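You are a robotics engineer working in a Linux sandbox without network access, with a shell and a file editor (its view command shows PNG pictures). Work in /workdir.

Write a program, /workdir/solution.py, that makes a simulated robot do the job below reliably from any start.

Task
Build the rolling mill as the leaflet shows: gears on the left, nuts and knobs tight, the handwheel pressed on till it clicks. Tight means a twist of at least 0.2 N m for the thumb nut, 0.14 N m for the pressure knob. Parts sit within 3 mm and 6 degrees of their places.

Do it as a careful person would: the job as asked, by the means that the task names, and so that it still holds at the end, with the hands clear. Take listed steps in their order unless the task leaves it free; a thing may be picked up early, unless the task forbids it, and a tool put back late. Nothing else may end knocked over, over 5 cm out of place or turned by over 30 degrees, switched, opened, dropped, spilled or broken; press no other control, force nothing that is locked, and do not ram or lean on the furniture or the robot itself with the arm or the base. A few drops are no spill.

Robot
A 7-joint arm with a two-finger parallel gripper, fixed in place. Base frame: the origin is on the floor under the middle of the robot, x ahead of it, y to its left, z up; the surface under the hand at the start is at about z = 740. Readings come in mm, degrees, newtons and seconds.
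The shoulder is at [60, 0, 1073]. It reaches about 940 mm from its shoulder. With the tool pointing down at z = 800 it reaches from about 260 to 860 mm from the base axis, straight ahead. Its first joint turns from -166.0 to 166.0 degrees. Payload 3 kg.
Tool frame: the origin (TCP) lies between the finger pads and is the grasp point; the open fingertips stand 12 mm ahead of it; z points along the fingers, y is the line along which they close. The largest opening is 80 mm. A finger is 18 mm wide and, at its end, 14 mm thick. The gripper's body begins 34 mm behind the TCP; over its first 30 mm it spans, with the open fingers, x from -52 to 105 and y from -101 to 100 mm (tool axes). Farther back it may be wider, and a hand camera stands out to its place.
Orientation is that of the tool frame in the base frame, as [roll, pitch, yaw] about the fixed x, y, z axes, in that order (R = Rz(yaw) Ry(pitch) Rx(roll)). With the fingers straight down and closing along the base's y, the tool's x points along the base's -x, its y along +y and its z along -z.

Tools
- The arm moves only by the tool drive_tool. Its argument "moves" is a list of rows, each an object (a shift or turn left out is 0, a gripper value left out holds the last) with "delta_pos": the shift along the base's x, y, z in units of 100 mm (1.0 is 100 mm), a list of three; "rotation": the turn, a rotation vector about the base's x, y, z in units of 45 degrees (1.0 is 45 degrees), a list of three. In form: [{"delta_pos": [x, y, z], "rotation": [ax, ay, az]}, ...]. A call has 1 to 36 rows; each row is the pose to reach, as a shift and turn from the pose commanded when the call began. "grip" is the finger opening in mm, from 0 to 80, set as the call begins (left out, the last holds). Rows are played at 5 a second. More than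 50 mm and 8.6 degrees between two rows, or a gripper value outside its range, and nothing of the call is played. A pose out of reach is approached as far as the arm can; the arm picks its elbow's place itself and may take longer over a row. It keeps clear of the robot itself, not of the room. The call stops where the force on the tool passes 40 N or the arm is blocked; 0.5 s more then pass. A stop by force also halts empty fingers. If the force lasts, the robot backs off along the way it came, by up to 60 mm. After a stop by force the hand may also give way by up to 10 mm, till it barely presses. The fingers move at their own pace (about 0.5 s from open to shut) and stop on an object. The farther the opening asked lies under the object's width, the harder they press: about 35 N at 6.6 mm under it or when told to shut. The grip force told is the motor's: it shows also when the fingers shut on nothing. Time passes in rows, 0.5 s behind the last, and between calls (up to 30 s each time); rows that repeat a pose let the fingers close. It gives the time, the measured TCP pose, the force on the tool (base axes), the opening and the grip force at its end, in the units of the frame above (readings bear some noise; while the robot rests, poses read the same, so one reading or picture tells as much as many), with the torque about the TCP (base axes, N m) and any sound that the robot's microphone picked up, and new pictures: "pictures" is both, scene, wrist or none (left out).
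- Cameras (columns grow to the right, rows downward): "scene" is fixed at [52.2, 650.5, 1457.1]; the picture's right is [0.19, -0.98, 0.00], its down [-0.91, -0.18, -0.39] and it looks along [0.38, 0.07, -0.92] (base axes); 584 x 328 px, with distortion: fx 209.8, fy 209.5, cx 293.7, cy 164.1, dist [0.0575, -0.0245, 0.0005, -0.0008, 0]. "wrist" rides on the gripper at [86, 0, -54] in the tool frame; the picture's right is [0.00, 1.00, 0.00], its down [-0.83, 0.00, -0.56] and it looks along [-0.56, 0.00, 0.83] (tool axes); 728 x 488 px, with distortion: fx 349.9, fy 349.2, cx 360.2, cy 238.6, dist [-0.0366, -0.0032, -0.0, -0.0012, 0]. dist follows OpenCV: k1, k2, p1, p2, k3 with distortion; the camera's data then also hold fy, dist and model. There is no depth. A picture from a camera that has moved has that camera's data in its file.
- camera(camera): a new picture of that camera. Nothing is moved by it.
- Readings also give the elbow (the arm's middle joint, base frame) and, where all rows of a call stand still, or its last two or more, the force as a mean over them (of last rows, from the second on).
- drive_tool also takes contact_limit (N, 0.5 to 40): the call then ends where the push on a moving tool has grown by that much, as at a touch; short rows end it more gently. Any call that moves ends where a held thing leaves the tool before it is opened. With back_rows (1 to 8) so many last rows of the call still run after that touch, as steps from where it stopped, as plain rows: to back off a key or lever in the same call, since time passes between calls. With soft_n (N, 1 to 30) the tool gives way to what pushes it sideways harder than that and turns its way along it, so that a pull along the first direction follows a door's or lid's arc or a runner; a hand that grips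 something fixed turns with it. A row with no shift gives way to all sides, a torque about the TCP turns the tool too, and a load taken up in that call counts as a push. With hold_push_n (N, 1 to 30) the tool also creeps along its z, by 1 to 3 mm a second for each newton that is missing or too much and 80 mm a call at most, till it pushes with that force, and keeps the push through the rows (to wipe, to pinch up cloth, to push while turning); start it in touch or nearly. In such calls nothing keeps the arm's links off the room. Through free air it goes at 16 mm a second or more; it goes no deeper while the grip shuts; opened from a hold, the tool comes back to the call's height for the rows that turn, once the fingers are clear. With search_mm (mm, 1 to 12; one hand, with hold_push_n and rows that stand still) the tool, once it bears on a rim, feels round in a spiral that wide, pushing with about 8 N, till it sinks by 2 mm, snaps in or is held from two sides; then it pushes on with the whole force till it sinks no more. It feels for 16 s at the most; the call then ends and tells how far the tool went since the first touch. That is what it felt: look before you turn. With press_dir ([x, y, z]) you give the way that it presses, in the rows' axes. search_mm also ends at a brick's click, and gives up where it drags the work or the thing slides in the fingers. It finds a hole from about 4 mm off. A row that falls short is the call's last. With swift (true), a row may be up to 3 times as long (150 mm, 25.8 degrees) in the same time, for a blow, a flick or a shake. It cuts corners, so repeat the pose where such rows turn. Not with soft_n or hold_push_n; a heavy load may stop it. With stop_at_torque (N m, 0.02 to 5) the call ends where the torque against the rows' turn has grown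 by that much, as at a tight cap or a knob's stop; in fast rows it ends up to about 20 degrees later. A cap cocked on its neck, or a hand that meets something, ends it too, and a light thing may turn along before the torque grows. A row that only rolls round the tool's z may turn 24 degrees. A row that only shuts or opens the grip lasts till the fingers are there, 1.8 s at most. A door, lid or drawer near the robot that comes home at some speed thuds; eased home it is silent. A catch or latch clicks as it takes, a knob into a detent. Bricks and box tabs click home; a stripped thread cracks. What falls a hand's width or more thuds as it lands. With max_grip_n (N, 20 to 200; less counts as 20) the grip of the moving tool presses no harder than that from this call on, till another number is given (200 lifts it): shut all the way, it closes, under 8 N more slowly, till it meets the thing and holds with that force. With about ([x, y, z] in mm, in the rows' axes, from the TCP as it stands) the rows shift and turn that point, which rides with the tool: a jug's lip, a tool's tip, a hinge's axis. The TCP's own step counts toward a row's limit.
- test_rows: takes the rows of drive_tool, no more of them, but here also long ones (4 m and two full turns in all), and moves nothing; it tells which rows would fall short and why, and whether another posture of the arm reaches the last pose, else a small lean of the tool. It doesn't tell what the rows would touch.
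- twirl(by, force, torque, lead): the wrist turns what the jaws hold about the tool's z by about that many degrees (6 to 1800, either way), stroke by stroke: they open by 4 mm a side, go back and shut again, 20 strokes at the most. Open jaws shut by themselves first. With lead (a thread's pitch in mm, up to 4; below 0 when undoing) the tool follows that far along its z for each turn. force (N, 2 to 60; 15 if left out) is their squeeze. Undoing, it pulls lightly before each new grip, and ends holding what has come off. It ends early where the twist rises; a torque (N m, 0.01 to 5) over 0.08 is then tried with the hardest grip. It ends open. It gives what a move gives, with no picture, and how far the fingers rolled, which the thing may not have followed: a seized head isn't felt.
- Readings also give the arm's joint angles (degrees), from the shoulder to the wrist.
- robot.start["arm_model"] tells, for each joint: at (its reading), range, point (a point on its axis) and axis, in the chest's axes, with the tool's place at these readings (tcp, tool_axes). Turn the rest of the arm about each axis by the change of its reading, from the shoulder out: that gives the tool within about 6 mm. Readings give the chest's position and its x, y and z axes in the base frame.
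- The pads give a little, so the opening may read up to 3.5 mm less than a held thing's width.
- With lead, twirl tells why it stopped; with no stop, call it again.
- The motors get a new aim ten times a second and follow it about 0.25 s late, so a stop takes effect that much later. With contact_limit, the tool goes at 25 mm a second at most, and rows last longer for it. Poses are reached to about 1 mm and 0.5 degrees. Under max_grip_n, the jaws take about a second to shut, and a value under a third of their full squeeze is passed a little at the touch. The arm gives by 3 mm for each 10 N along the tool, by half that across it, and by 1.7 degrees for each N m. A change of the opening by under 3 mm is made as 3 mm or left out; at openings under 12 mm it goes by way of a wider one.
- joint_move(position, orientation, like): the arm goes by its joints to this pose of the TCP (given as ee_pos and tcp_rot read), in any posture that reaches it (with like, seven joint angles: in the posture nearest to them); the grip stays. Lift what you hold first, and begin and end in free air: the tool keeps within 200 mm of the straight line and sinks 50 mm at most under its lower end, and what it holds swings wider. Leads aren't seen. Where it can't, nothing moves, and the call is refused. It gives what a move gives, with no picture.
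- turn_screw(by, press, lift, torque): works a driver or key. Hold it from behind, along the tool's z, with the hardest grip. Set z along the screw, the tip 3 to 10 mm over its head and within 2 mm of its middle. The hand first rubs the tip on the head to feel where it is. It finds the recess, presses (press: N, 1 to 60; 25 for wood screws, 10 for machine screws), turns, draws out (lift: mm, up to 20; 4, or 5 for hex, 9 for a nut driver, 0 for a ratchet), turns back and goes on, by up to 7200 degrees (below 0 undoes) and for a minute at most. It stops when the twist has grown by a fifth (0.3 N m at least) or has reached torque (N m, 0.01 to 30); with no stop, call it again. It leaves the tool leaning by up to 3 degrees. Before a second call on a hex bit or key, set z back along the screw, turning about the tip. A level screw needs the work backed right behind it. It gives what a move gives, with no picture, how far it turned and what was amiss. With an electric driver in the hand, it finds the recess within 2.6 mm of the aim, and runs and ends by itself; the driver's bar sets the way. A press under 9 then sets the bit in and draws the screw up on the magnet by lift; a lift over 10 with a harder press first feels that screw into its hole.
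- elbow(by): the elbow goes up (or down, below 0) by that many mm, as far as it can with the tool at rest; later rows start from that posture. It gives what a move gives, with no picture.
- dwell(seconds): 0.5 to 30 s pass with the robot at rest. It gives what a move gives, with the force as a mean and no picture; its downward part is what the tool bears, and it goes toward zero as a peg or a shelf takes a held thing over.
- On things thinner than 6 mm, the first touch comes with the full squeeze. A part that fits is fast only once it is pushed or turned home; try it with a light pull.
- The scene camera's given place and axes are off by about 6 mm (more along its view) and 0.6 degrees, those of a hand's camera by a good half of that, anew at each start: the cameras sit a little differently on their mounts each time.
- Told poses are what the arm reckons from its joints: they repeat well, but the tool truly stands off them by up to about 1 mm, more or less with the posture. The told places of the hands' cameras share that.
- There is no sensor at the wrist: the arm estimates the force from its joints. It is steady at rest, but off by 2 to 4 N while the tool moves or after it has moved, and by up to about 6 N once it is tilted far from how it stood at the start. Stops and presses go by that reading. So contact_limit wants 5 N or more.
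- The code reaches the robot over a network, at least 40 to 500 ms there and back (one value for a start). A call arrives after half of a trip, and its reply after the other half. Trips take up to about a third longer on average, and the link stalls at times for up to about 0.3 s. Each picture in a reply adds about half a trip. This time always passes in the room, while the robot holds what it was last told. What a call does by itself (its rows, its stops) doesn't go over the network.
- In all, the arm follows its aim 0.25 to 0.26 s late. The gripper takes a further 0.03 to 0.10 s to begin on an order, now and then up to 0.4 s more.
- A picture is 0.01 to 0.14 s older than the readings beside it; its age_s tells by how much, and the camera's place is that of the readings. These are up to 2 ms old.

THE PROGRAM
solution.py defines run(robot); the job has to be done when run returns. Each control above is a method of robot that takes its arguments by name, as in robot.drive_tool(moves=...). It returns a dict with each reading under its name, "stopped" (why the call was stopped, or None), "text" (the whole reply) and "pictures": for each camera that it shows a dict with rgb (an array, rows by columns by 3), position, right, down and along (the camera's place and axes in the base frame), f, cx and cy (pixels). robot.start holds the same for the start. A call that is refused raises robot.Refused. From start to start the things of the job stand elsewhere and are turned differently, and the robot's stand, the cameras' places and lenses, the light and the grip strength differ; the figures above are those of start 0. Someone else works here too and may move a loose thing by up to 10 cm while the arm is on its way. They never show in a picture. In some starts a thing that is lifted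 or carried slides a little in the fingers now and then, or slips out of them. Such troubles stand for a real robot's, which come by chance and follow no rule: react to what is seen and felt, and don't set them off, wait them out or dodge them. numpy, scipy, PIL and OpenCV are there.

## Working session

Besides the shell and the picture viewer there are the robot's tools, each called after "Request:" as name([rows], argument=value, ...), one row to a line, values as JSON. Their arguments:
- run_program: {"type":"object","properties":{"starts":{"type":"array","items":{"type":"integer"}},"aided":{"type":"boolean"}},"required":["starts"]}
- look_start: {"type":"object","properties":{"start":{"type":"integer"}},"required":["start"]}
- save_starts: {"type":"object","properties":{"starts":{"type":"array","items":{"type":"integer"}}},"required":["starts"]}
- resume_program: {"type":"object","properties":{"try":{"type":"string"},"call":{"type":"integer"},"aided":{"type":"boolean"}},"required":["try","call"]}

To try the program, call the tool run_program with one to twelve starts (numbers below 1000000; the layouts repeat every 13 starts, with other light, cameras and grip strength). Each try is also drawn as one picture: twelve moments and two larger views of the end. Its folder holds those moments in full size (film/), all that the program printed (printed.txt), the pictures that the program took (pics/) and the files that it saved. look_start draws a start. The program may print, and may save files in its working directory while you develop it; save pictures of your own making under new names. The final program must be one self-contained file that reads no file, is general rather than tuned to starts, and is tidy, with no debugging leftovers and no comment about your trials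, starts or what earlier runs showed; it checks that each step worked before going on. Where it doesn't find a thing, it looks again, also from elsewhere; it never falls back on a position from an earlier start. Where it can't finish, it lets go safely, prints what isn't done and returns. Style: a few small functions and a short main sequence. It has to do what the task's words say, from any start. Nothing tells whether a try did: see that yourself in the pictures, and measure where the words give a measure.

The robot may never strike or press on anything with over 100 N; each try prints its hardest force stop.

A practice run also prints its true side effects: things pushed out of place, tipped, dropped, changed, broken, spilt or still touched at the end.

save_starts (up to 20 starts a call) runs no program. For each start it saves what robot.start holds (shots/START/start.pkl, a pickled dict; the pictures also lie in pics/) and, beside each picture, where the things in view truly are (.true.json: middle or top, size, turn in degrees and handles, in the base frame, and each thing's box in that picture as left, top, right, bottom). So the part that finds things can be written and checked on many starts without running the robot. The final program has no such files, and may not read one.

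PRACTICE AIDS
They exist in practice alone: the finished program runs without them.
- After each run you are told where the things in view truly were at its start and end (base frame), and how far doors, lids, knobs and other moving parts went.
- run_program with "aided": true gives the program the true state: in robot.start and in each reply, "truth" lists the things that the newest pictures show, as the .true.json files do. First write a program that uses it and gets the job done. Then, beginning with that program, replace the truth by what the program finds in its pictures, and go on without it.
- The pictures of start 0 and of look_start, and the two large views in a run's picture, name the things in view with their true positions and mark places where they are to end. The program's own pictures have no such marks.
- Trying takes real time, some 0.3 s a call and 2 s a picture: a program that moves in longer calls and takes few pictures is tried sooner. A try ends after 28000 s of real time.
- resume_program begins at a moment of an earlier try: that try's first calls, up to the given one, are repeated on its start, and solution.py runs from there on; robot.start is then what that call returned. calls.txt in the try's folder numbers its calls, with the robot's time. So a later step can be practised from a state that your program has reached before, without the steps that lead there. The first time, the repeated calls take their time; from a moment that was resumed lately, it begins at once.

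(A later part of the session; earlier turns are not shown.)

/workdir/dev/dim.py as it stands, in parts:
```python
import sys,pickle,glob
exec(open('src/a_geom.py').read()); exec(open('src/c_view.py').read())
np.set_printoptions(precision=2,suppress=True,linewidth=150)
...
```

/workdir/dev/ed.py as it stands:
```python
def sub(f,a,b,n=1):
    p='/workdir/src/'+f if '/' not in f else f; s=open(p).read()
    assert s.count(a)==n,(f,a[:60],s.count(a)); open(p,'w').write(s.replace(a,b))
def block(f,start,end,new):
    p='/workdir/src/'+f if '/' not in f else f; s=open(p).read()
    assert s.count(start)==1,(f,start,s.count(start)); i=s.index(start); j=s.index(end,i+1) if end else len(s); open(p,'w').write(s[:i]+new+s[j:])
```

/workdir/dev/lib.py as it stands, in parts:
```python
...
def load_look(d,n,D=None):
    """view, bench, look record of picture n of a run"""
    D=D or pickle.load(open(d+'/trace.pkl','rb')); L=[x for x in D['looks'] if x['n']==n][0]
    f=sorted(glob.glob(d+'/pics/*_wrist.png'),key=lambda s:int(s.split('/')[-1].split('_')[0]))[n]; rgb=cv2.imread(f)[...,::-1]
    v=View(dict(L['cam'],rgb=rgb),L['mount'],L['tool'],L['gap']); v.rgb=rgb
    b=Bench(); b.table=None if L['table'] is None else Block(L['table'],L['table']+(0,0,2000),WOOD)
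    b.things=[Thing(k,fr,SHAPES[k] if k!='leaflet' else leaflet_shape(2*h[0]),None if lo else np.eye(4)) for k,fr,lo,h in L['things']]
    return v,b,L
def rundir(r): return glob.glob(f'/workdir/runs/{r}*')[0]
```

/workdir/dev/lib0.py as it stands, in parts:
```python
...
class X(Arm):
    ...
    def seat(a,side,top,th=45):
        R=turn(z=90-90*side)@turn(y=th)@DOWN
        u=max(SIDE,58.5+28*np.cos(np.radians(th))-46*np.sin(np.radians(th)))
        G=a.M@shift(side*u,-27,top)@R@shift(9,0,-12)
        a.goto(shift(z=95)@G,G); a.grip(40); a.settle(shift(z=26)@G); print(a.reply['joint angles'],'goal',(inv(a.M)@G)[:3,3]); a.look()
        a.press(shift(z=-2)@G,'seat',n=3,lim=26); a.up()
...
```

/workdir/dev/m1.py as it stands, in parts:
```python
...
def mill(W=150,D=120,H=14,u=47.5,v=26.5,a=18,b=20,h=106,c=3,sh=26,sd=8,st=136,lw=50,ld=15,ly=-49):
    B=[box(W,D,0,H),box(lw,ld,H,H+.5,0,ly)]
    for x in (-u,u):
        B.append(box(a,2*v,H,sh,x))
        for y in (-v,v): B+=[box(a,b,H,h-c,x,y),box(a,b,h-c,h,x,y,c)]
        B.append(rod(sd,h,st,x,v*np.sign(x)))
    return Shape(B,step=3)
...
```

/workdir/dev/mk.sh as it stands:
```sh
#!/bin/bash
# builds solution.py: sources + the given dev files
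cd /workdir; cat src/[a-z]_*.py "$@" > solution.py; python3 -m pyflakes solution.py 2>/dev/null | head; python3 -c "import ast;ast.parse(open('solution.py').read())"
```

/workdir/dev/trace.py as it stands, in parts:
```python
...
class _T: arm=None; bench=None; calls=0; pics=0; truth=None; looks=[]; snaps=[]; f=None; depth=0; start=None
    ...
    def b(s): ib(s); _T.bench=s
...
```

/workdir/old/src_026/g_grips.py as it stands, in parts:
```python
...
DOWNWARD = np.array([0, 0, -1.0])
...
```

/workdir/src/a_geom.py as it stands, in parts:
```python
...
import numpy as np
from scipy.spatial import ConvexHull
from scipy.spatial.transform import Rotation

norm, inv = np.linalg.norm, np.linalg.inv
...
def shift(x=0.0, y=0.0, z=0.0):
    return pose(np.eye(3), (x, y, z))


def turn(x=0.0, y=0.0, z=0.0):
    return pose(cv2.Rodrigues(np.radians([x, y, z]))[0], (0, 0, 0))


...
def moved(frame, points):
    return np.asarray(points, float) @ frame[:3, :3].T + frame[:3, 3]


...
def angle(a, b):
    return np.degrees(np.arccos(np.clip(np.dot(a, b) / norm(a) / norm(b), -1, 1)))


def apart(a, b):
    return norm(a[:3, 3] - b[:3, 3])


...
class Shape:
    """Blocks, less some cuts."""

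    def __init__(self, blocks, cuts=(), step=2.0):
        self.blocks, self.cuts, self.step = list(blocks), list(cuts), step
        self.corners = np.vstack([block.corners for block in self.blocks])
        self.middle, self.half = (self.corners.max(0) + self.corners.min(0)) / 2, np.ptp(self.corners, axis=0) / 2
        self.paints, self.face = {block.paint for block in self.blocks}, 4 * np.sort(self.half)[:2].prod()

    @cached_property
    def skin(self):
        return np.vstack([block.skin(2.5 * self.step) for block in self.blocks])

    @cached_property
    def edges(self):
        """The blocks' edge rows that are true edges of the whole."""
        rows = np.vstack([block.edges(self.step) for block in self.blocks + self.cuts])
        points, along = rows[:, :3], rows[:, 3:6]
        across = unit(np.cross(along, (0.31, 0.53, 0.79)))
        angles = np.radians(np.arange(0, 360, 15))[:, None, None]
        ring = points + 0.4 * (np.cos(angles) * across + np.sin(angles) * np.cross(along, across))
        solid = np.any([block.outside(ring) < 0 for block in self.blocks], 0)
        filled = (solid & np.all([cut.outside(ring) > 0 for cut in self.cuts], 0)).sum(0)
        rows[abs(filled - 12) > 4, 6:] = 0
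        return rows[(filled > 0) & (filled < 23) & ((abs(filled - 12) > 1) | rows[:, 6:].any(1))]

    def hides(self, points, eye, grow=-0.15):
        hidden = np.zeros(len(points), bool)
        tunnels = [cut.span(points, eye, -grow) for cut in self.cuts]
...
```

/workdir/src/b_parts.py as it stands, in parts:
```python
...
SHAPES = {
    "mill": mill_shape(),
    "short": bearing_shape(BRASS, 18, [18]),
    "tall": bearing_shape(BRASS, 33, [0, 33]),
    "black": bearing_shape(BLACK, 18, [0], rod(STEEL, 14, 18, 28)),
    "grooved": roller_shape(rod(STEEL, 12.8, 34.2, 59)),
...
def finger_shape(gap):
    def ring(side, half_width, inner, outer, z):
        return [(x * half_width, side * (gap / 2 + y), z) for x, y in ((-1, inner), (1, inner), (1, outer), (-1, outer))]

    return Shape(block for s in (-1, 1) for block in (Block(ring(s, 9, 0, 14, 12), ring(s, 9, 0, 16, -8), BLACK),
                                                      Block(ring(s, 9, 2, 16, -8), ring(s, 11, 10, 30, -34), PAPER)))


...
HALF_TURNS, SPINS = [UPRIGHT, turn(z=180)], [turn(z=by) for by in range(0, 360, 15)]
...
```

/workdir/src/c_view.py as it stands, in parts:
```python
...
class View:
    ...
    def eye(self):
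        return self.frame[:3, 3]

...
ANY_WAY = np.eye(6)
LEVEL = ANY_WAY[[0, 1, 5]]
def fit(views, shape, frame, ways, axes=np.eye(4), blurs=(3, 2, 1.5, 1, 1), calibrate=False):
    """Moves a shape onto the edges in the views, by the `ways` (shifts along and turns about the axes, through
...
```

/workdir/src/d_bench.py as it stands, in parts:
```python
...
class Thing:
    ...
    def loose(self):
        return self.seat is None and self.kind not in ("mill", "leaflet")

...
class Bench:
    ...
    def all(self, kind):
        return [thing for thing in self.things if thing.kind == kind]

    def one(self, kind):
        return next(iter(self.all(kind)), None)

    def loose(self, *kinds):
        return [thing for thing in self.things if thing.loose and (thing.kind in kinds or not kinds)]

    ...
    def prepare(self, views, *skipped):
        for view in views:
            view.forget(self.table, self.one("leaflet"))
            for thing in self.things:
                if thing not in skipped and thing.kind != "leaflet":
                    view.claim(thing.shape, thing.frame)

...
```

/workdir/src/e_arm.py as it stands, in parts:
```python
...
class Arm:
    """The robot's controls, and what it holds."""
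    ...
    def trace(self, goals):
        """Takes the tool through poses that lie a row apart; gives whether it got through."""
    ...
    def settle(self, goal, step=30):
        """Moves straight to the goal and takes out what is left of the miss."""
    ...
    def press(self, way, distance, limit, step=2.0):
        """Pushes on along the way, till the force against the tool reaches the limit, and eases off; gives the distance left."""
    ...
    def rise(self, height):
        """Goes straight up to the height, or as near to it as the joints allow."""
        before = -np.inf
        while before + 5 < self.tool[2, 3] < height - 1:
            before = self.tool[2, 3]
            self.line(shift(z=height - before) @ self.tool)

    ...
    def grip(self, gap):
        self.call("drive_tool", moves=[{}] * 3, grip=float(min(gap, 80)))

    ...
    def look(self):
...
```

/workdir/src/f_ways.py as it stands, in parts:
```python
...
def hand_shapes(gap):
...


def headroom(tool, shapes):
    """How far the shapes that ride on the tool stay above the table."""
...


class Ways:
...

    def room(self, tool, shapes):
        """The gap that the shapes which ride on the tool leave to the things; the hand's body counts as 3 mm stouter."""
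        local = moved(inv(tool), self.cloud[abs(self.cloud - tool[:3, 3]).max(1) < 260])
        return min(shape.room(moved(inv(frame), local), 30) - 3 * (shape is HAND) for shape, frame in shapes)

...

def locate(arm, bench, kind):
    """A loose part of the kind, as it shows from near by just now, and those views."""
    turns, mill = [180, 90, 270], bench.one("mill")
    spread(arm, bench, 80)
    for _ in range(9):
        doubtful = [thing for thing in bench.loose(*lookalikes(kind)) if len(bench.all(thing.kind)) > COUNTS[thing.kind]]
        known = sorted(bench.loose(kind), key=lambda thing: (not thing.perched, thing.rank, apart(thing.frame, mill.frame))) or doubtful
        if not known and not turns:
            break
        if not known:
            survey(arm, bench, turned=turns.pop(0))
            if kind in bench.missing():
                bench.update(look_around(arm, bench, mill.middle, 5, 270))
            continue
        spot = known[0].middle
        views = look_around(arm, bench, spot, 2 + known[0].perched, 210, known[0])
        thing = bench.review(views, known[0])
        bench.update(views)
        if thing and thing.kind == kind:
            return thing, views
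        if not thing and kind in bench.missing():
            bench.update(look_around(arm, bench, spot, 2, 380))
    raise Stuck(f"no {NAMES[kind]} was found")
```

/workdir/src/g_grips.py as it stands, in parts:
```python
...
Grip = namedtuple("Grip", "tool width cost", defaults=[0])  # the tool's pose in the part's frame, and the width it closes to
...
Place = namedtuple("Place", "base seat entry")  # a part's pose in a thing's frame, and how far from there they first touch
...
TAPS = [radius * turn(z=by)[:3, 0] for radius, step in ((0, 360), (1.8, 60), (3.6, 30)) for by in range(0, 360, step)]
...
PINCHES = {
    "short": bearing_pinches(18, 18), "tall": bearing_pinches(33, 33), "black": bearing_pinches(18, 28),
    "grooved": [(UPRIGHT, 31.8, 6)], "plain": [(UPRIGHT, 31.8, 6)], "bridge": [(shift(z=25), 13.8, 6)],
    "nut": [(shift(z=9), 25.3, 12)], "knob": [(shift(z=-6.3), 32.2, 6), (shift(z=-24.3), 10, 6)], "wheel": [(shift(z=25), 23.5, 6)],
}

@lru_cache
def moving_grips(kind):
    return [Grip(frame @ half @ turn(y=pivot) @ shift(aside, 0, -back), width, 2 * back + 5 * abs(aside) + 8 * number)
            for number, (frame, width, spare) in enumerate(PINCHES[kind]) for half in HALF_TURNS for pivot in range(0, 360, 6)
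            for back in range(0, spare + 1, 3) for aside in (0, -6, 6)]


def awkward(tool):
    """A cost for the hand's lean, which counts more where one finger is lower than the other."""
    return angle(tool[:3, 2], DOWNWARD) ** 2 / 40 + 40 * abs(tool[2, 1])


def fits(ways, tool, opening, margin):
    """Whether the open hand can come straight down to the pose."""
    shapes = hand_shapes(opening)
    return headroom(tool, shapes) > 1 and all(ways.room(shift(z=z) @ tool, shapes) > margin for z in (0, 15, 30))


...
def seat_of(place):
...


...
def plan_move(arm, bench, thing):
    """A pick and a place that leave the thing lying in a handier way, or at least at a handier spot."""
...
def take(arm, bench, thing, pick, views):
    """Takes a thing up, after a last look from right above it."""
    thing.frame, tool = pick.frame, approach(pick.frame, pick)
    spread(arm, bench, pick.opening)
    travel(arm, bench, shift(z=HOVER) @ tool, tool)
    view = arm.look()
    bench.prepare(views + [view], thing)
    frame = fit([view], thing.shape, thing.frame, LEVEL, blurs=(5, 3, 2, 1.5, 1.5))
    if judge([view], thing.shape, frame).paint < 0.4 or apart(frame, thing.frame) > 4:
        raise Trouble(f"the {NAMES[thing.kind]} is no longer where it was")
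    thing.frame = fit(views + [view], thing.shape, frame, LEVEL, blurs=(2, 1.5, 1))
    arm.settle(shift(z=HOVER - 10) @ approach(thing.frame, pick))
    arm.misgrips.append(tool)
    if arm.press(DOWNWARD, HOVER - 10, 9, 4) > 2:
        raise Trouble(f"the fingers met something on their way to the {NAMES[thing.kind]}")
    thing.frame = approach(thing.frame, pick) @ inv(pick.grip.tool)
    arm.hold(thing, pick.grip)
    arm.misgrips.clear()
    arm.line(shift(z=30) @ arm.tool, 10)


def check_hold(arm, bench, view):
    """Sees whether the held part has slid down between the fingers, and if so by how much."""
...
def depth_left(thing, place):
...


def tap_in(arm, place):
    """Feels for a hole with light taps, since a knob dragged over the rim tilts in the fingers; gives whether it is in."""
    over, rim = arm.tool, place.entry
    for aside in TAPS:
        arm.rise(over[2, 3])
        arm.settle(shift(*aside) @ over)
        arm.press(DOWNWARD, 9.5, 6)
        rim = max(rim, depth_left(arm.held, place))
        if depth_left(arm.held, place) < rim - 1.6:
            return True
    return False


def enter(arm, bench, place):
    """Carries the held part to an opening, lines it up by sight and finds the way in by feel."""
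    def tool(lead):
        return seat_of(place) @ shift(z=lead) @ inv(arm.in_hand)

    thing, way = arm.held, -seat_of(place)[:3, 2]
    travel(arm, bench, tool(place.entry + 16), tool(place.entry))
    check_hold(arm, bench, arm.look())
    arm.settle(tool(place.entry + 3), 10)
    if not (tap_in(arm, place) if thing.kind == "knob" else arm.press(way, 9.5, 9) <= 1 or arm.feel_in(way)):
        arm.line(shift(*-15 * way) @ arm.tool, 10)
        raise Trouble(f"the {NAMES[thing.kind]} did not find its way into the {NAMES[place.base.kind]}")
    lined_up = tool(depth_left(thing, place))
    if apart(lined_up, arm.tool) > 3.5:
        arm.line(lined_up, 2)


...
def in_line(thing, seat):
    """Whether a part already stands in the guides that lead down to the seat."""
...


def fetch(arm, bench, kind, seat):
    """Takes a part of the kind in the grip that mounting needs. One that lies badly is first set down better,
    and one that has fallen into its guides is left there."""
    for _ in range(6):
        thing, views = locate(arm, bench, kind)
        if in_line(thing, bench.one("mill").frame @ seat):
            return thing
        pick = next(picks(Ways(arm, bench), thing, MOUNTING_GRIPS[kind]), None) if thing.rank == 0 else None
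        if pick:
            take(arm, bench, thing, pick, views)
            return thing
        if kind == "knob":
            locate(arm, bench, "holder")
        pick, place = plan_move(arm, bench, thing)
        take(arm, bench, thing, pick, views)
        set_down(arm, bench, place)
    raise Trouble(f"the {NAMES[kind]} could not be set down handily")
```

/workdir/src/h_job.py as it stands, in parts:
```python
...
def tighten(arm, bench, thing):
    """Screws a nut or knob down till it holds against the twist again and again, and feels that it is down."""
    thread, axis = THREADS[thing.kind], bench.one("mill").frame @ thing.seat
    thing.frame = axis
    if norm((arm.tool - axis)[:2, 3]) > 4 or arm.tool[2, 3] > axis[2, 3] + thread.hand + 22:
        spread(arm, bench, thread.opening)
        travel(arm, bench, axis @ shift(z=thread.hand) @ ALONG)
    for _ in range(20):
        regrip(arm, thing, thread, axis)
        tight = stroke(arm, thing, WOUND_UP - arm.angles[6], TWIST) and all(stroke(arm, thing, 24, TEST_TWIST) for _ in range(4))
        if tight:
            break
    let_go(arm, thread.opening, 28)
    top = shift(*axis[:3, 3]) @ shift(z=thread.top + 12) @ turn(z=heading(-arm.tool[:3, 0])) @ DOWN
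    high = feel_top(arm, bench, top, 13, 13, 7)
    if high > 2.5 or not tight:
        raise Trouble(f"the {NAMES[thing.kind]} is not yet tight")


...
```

```bash
cd /workdir; export OMP_NUM_THREADS=1; cp -r src old/src_049; cat > /tmp/e.py <<'E'
exec(open('/workdir/dev/ed.py').read())
sub('a_geom.py','from scipy.spatial import ConvexHull\n','from scipy.spatial import ConvexHull, cKDTree\n')
sub('f_ways.py','''    def room(self, tool, shapes):
''','''    @cached_property
    def tree(self):
        return cKDTree(self.cloud)

    def cramped(self, tool, gap):
        """A quick test, by balls that lie inside the hand, which finds most poses in which it meets a thing."""
        balls = np.array([(0, y, z, radius) for y in range(-80, 81, 20) for z, radius in ((-52, 21), (-80, 27))] +
                         [(0, side * (gap / 2 + 7.5), z, 8) for side in (-1, 1) for z in (5, -1, -7)])
        return (self.tree.query(moved(tool, balls[:, :3]), distance_upper_bound=28)[0] < balls[:, 3]).any()

    def room(self, tool, shapes):
''')
sub('g_grips.py','''    shapes = hand_shapes(opening)
    return headroom(tool, shapes) > 1 and all(ways.room(shift(z=z) @ tool, shapes) > margin for z in (0, 15, 30))
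''','''    shapes, poses = hand_shapes(opening), [shift(z=z) @ tool for z in (0, 15, 30)]
    return (not any(ways.cramped(each, opening) for each in poses) and headroom(tool, shapes) > 1
            and all(ways.room(each, shapes) > margin for each in poses))
''')
sub('g_grips.py','''    "nut": [(shift(z=9), 25.3, 12)], "knob": [(shift(z=-6.3), 32.2, 6), (shift(z=-24.3), 10, 6)], "wheel": [(shift(z=25), 23.5, 6)],
''','''    "nut": [(shift(z=9), 25.3, 12)], "wheel": [(shift(z=25), 23.5, 6)],
    "knob": [(shift(z=-6.3), 32.2, 6), (shift(z=-24.3), 10, 6), (shift(z=-35), 15.5, 3)],
''')
block('g_grips.py','def moving_grips(kind):','def awkward(','''def moving_grips(kind):
    """All ways to pinch a part in which the fingers shut on nothing wider."""
    grips = [Grip(frame @ half @ turn(y=pivot) @ shift(aside, 0, -back), width, 2 * back + 5 * abs(aside) + 8 * number)
             for number, (frame, width, spare) in enumerate(PINCHES[kind]) for half in HALF_TURNS for pivot in range(0, 360, 6)
             for back in range(0, spare + 1, 3) for aside in (0, -6, 6)]
    return [grip for grip in grips if kind != "knob" or finger_shape(grip.width + 2).room(moved(inv(grip.tool), SHAPES[kind].skin), 1) > 0]


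''')
sub('g_grips.py','''def tap_in(arm, place):
    """Feels for a hole with light taps, since a knob dragged over the rim tilts in the fingers; gives whether it is in."""
    over, rim = arm.tool, place.entry
    for aside in TAPS:
        arm.rise(over[2, 3])
        arm.settle(shift(*aside) @ over)
        arm.press(DOWNWARD, 9.5, 6)
        rim = max(rim, depth_left(arm.held, place))
        if depth_left(arm.held, place) < rim - 1.6:
            return True
    return False
''','''def sight_tip(arm, bench, place, view):
    """Corrects where a knob hangs in the upright hand, by how its tip and the hole lie to each other in the view."""
    def seen_off(thing, point, ways, axes):
        frame = fit([view], thing.shape, thing.frame, ways, axes, (4, 3, 2, 2, 1.5, 1.5))
        return (moved(frame @ inv(thing.frame), point) - point) @ arm.tool[:3, 0]

    knob, host = arm.held, place.base if place.base.kind == "holder" else bench.one("bridge")
    pivot = (np.radians(moved(arm.in_hand, knob.shape.middle)[2]), 0, 0, 0, 1, 0)
    tip = seen_off(knob, moved(knob.frame, (0, 0, -48)), np.vstack([ANY_WAY[1:4], pivot]), arm.tool)
    hole = seen_off(host, moved(seat_of(place), (0, 0, -39)), LEVEL, np.eye(4))
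    arm.in_hand = shift(np.clip(tip, -7, 7) - np.clip(hole, -2.5, 2.5)) @ arm.in_hand


def tap_in(arm, place):
    """Feels for a hole with light taps, since a knob dragged over the rim tilts in the fingers; gives whether it is in."""
    over, inside = arm.tool, place.entry - 1.6
    for aside in TAPS:
        arm.rise(over[2, 3])
        arm.settle(shift(*aside) @ over)
        arm.press(DOWNWARD, 9.5, 6)
        if depth_left(arm.held, place) < inside:
            return True
        inside = max(inside, depth_left(arm.held, place) - 2.6)
    return False
''')
sub('g_grips.py','''    check_hold(arm, bench, arm.look())
''','''    view = arm.look()
    check_hold(arm, bench, view)
    if thing.kind == "knob" and angle(arm.tool[:3, 2], DOWNWARD) < 10:
        sight_tip(arm, bench, place, view)
''')
sub('h_job.py','if high > 2.5 or not tight','if high > 3 or not tight')
sub('f_ways.py','''def locate(arm, bench, kind):
    """A loose part of the kind, as it shows from near by just now, and those views."""''','''def locate(arm, bench, kind, near):
    """A loose part of the kind, the handiest and then the nearest to a pose, as it shows from close by just now, and those views."""''')
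sub('f_ways.py','apart(thing.frame, mill.frame))) or doubtful','apart(thing.frame, near))) or doubtful')
sub('g_grips.py','''    for _ in range(6):
        thing, views = locate(arm, bench, kind)
        if in_line(thing, bench.one("mill").frame @ seat):''','''    goal = bench.one("mill").frame @ seat
    for _ in range(6):
        thing, views = locate(arm, bench, kind, goal)
        if in_line(thing, goal):''')
sub('g_grips.py','locate(arm, bench, "holder")','locate(arm, bench, "holder", goal)')
E
cat dev/ed.py; python3 /tmp/e.py && dev/mk.sh; grep -n "locate" dev/trace.py | cut -c1-150
cat > dev/t1.py <<'E'
exec(open('dev/lib.py').read())
t=time.time(); g=moving_grips('knob'); print(Counter(x.width for x in g),time.time()-t)
d=rundir('044_start77'); D=pickle.load(open(d+'/trace.pkl','rb')); v,b,L=load_look(d,62,D)
class R: start=D['start']
arm=Arm(R); M=b.one('mill').frame; th=min(b.loose('short'),key=lambda t:apart(t.frame,M)); print(moved(inv(M),th.middle),th.rank)
import cProfile,pstats
pr=cProfile.Profile(); pr.enable()
try: print(plan_move(arm,b,th))
except Trouble as e: print(e)
pr.disable(); pstats.Stats(pr).sort_stats('cumtime').print_stats(12)
E
timeout 400 python3 dev/t1.py | cut -c1-150 | grep -v '^$'
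```

```text
def sub(f,a,b,n=1):
    p='/workdir/src/'+f if '/' not in f else f; s=open(p).read()
    assert s.count(a)==n,(f,a[:60],s.count(a)); open(p,'w').write(s.replace(a,b))
def block(f,start,end,new):
    p='/workdir/src/'+f if '/' not in f else f; s=open(p).read()
    assert s.count(start)==1,(f,start,s.count(start)); i=s.index(start); j=s.index(end,i+1) if end else len(s); open(p,'w').write(s[:i]+new+s[j:])
57:_wrap('locate',lambda a,b,k:k,lambda r,*a:_d(r[0]))
Counter({32.2: 1080, 15.5: 548, 10: 74}) 0.6568243503570557
[-12.76 -12.34  21.78] 0
the short bearing lies where the hand cannot take it
         6570323 function calls (6570211 primitive calls) in 6.984 seconds
   Ordered by: cumulative time
   List reduced from 227 to 12 due to restriction <12>
   ncalls  tottime  percall  cumtime  percall filename:lineno(function)
        1    0.006    0.006    6.997    6.997 /workdir/src/g_grips.py:148(plan_move)
        1    0.118    0.118    4.922    4.922 /workdir/src/g_grips.py:69(picks)
    36360    0.184    0.000    3.756    0.000 /workdir/src/g_grips.py:52(fits)
    36507    0.011    0.000    2.550    0.000 {built-in method builtins.any}
    72832    0.022    0.000    2.547    0.000 /workdir/src/g_grips.py:55(<genexpr>)
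    36472    1.624    0.000    2.525    0.000 /workdir/src/f_ways.py:55(cramped)
     1254    0.035    0.000    1.612    0.001 /workdir/src/g_grips.py:132(handy_end)
    12540    0.047    0.000    1.269    0.000 /workdir/src/g_grips.py:118(tipped)
    30096    0.188    0.000    1.109    0.000 /workdir/src/g_grips.py:120(grounded)
   145689    0.095    0.000    0.769    0.000 /workdir/src/a_geom.py:34(shift)
   255017    0.298    0.000    0.749    0.000 /workdir/src/a_geom.py:28(pose)
```

```bash
cd /workdir; export OMP_NUM_THREADS=1; cat > /tmp/e.py <<'E'
exec(open('/workdir/dev/ed.py').read())
sub('f_ways.py','(-80, 27)','(-80, 26)')
sub('g_grips.py','''def sight_tip(arm, bench, place, view):
    """Corrects where a knob hangs in the upright hand, by how its tip and the hole lie to each other in the view."""''','''def sighted(arm, bench, place, view):
    """Corrects where a knob's tip hangs under the upright hand, and gives its place as the same view shows it."""''')
sub('g_grips.py','''    arm.in_hand = shift(np.clip(tip, -7, 7) - np.clip(hole, -2.5, 2.5)) @ arm.in_hand
''','''    arm.in_hand = shift(np.clip(tip, -7, 7)) @ arm.in_hand
    return place._replace(seat=inv(place.base.frame) @ shift(*np.clip(hole, -2.5, 2.5) * arm.tool[:3, 0]) @ seat_of(place))
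''')
sub('g_grips.py','        sight_tip(arm, bench, place, view)\n','        place = sighted(arm, bench, place, view)\n')
sub('/workdir/dev/trace.py',"lambda a,b,k:k,","lambda a,b,k,n:k,")
E
python3 /tmp/e.py && dev/mk.sh
cat > dev/k6.py <<'E'
exec(open('dev/lib.py').read())
import re
for r in sys.argv[1:]:
    d=rundir(r); s=open(d+'/log.txt').read(); D=pickle.load(open(d+'/trace.pkl','rb'))
    class R: start=D['start']
    arm=Arm(R)
    for m in re.finditer(r'pic (\d+)\n *> check_hold.*?\n(.*?)([<!] (insert|set_down)[^\n]*)',s,re.S):
        n=int(m[1]); L=[x for x in D['looks'] if x['n']==n][0]
        if L['held'][0]!='knob' or angle(L['tool'][:3,2],DOWNWARD)>10: continue
        v,b,L=load_look(d,n,D); arm.tool=L['tool']; arm.in_hand=L['held'][1]; f0=arm.tool@arm.in_hand
        arm.held=min(b.all('knob'),key=lambda t:apart(t.frame,f0)); arm.held.frame=f0
        base=b.one('mill' if m[4]=='insert' else 'holder'); seat=inv(base.frame)@f0; seat[2,3]=156.5 if m[4]=='insert' else 55.5
        b.prepare([v],*b.things); p=Place(base,seat,12); q=sighted(arm,b,p,v)
        h=(seat_of(q)-seat_of(p))[:3,3]@arm.tool[:3,0]; t=(arm.in_hand-L['held'][1])[0,3]
        print(r[-2:],n,m[4][0],f'hole {h:.1f} tip {t:.1f} -> {h-t:.1f}',re.findall(r'enter left.*?\[(.*?)\]',m[2])[:1])
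E
timeout 400 python3 dev/k6.py 044_start7{0,2,3,4,5,6,8,9} 044_start8{0,1}
```

```text
70 75 i hole 0.9 tip 0.2 -> 0.7 [' 0.5  0.7 10.9']
70 96 i hole 1.8 tip -0.8 -> 2.6 ['2.9 0.2 9.1']
72 78 i hole 1.7 tip 0.2 -> 1.5 ['0.8 0.1 9.5']
72 88 i hole 2.4 tip 0.3 -> 2.1 [' 0.6 -0.6  9.7']
73 145 i hole 2.0 tip -0.7 -> 2.7 ['3.  0.2 9.4']
73 205 i hole 2.2 tip -0.4 -> 2.6 [' 2.4 -0.4  9.7']
74 69 i hole 1.8 tip -0.4 -> 2.3 [' 2.5  0.5 10. ']
74 84 i hole 2.2 tip 0.2 -> 2.0 ['-0.5  0.3 13.1']
74 85 s hole 0.7 tip -6.1 -> 6.8 []
74 95 i hole 2.1 tip 0.3 -> 1.8 ['-0.2 -0.1 12.8']
74 96 s hole 0.8 tip -7.0 -> 7.8 []
74 106 i hole 2.0 tip -0.1 -> 2.1 [' 3.  -0.1  9.8']
75 86 i hole 0.7 tip -0.3 -> 1.0 ['0.7 0.3 9.8']
75 96 i hole 1.2 tip 0.1 -> 1.1 ['-0.1 -0.2  9.1']
76 98 i hole 1.8 tip -0.1 -> 1.8 ['2.  0.9 9.4']
76 108 i hole 2.5 tip -0.8 -> 3.3 ['2.1 0.4 9.3']
78 75 i hole 1.9 tip 0.1 -> 1.8 ['1.7 1.1 9.6']
78 91 i hole 2.1 tip -1.0 -> 3.1 ['1.8 0.2 9.5']
79 87 i hole 1.4 tip -0.0 -> 1.4 [' 0.5  0.2 10. ']
79 97 i hole 2.0 tip 0.5 -> 1.4 [' 0.8 -0.3  9.8']
80 71 i hole 1.1 tip 0.4 -> 0.8 [' 0.9 -0.  10.1']
80 81 i hole 1.8 tip -0.2 -> 1.9 [' 1.4 -0.8  9.6']
81 75 i hole 1.7 tip 0.2 -> 1.5 ['2.1 0.6 9.6']
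81 85 i hole 2.1 tip 0.1 -> 1.9 ['-1.8 -2.6 12.7']
81 86 s hole 0.5 tip -4.4 -> 4.9 []
81 125 i hole 1.9 tip 0.3 -> 1.6 ['2.2 0.4 9.5']
```

```bash
cd /workdir; dev/mk.sh; cp -r src old/src_050; tail -3 solution.py; wc -l solution.py
```

```text
        persist(arm, bench, lambda: withdraw(arm, bench), "the hand could not be freed")
    except Stuck as reason:
        print(f"Stopped: {reason}.")
1738 solution.py
```

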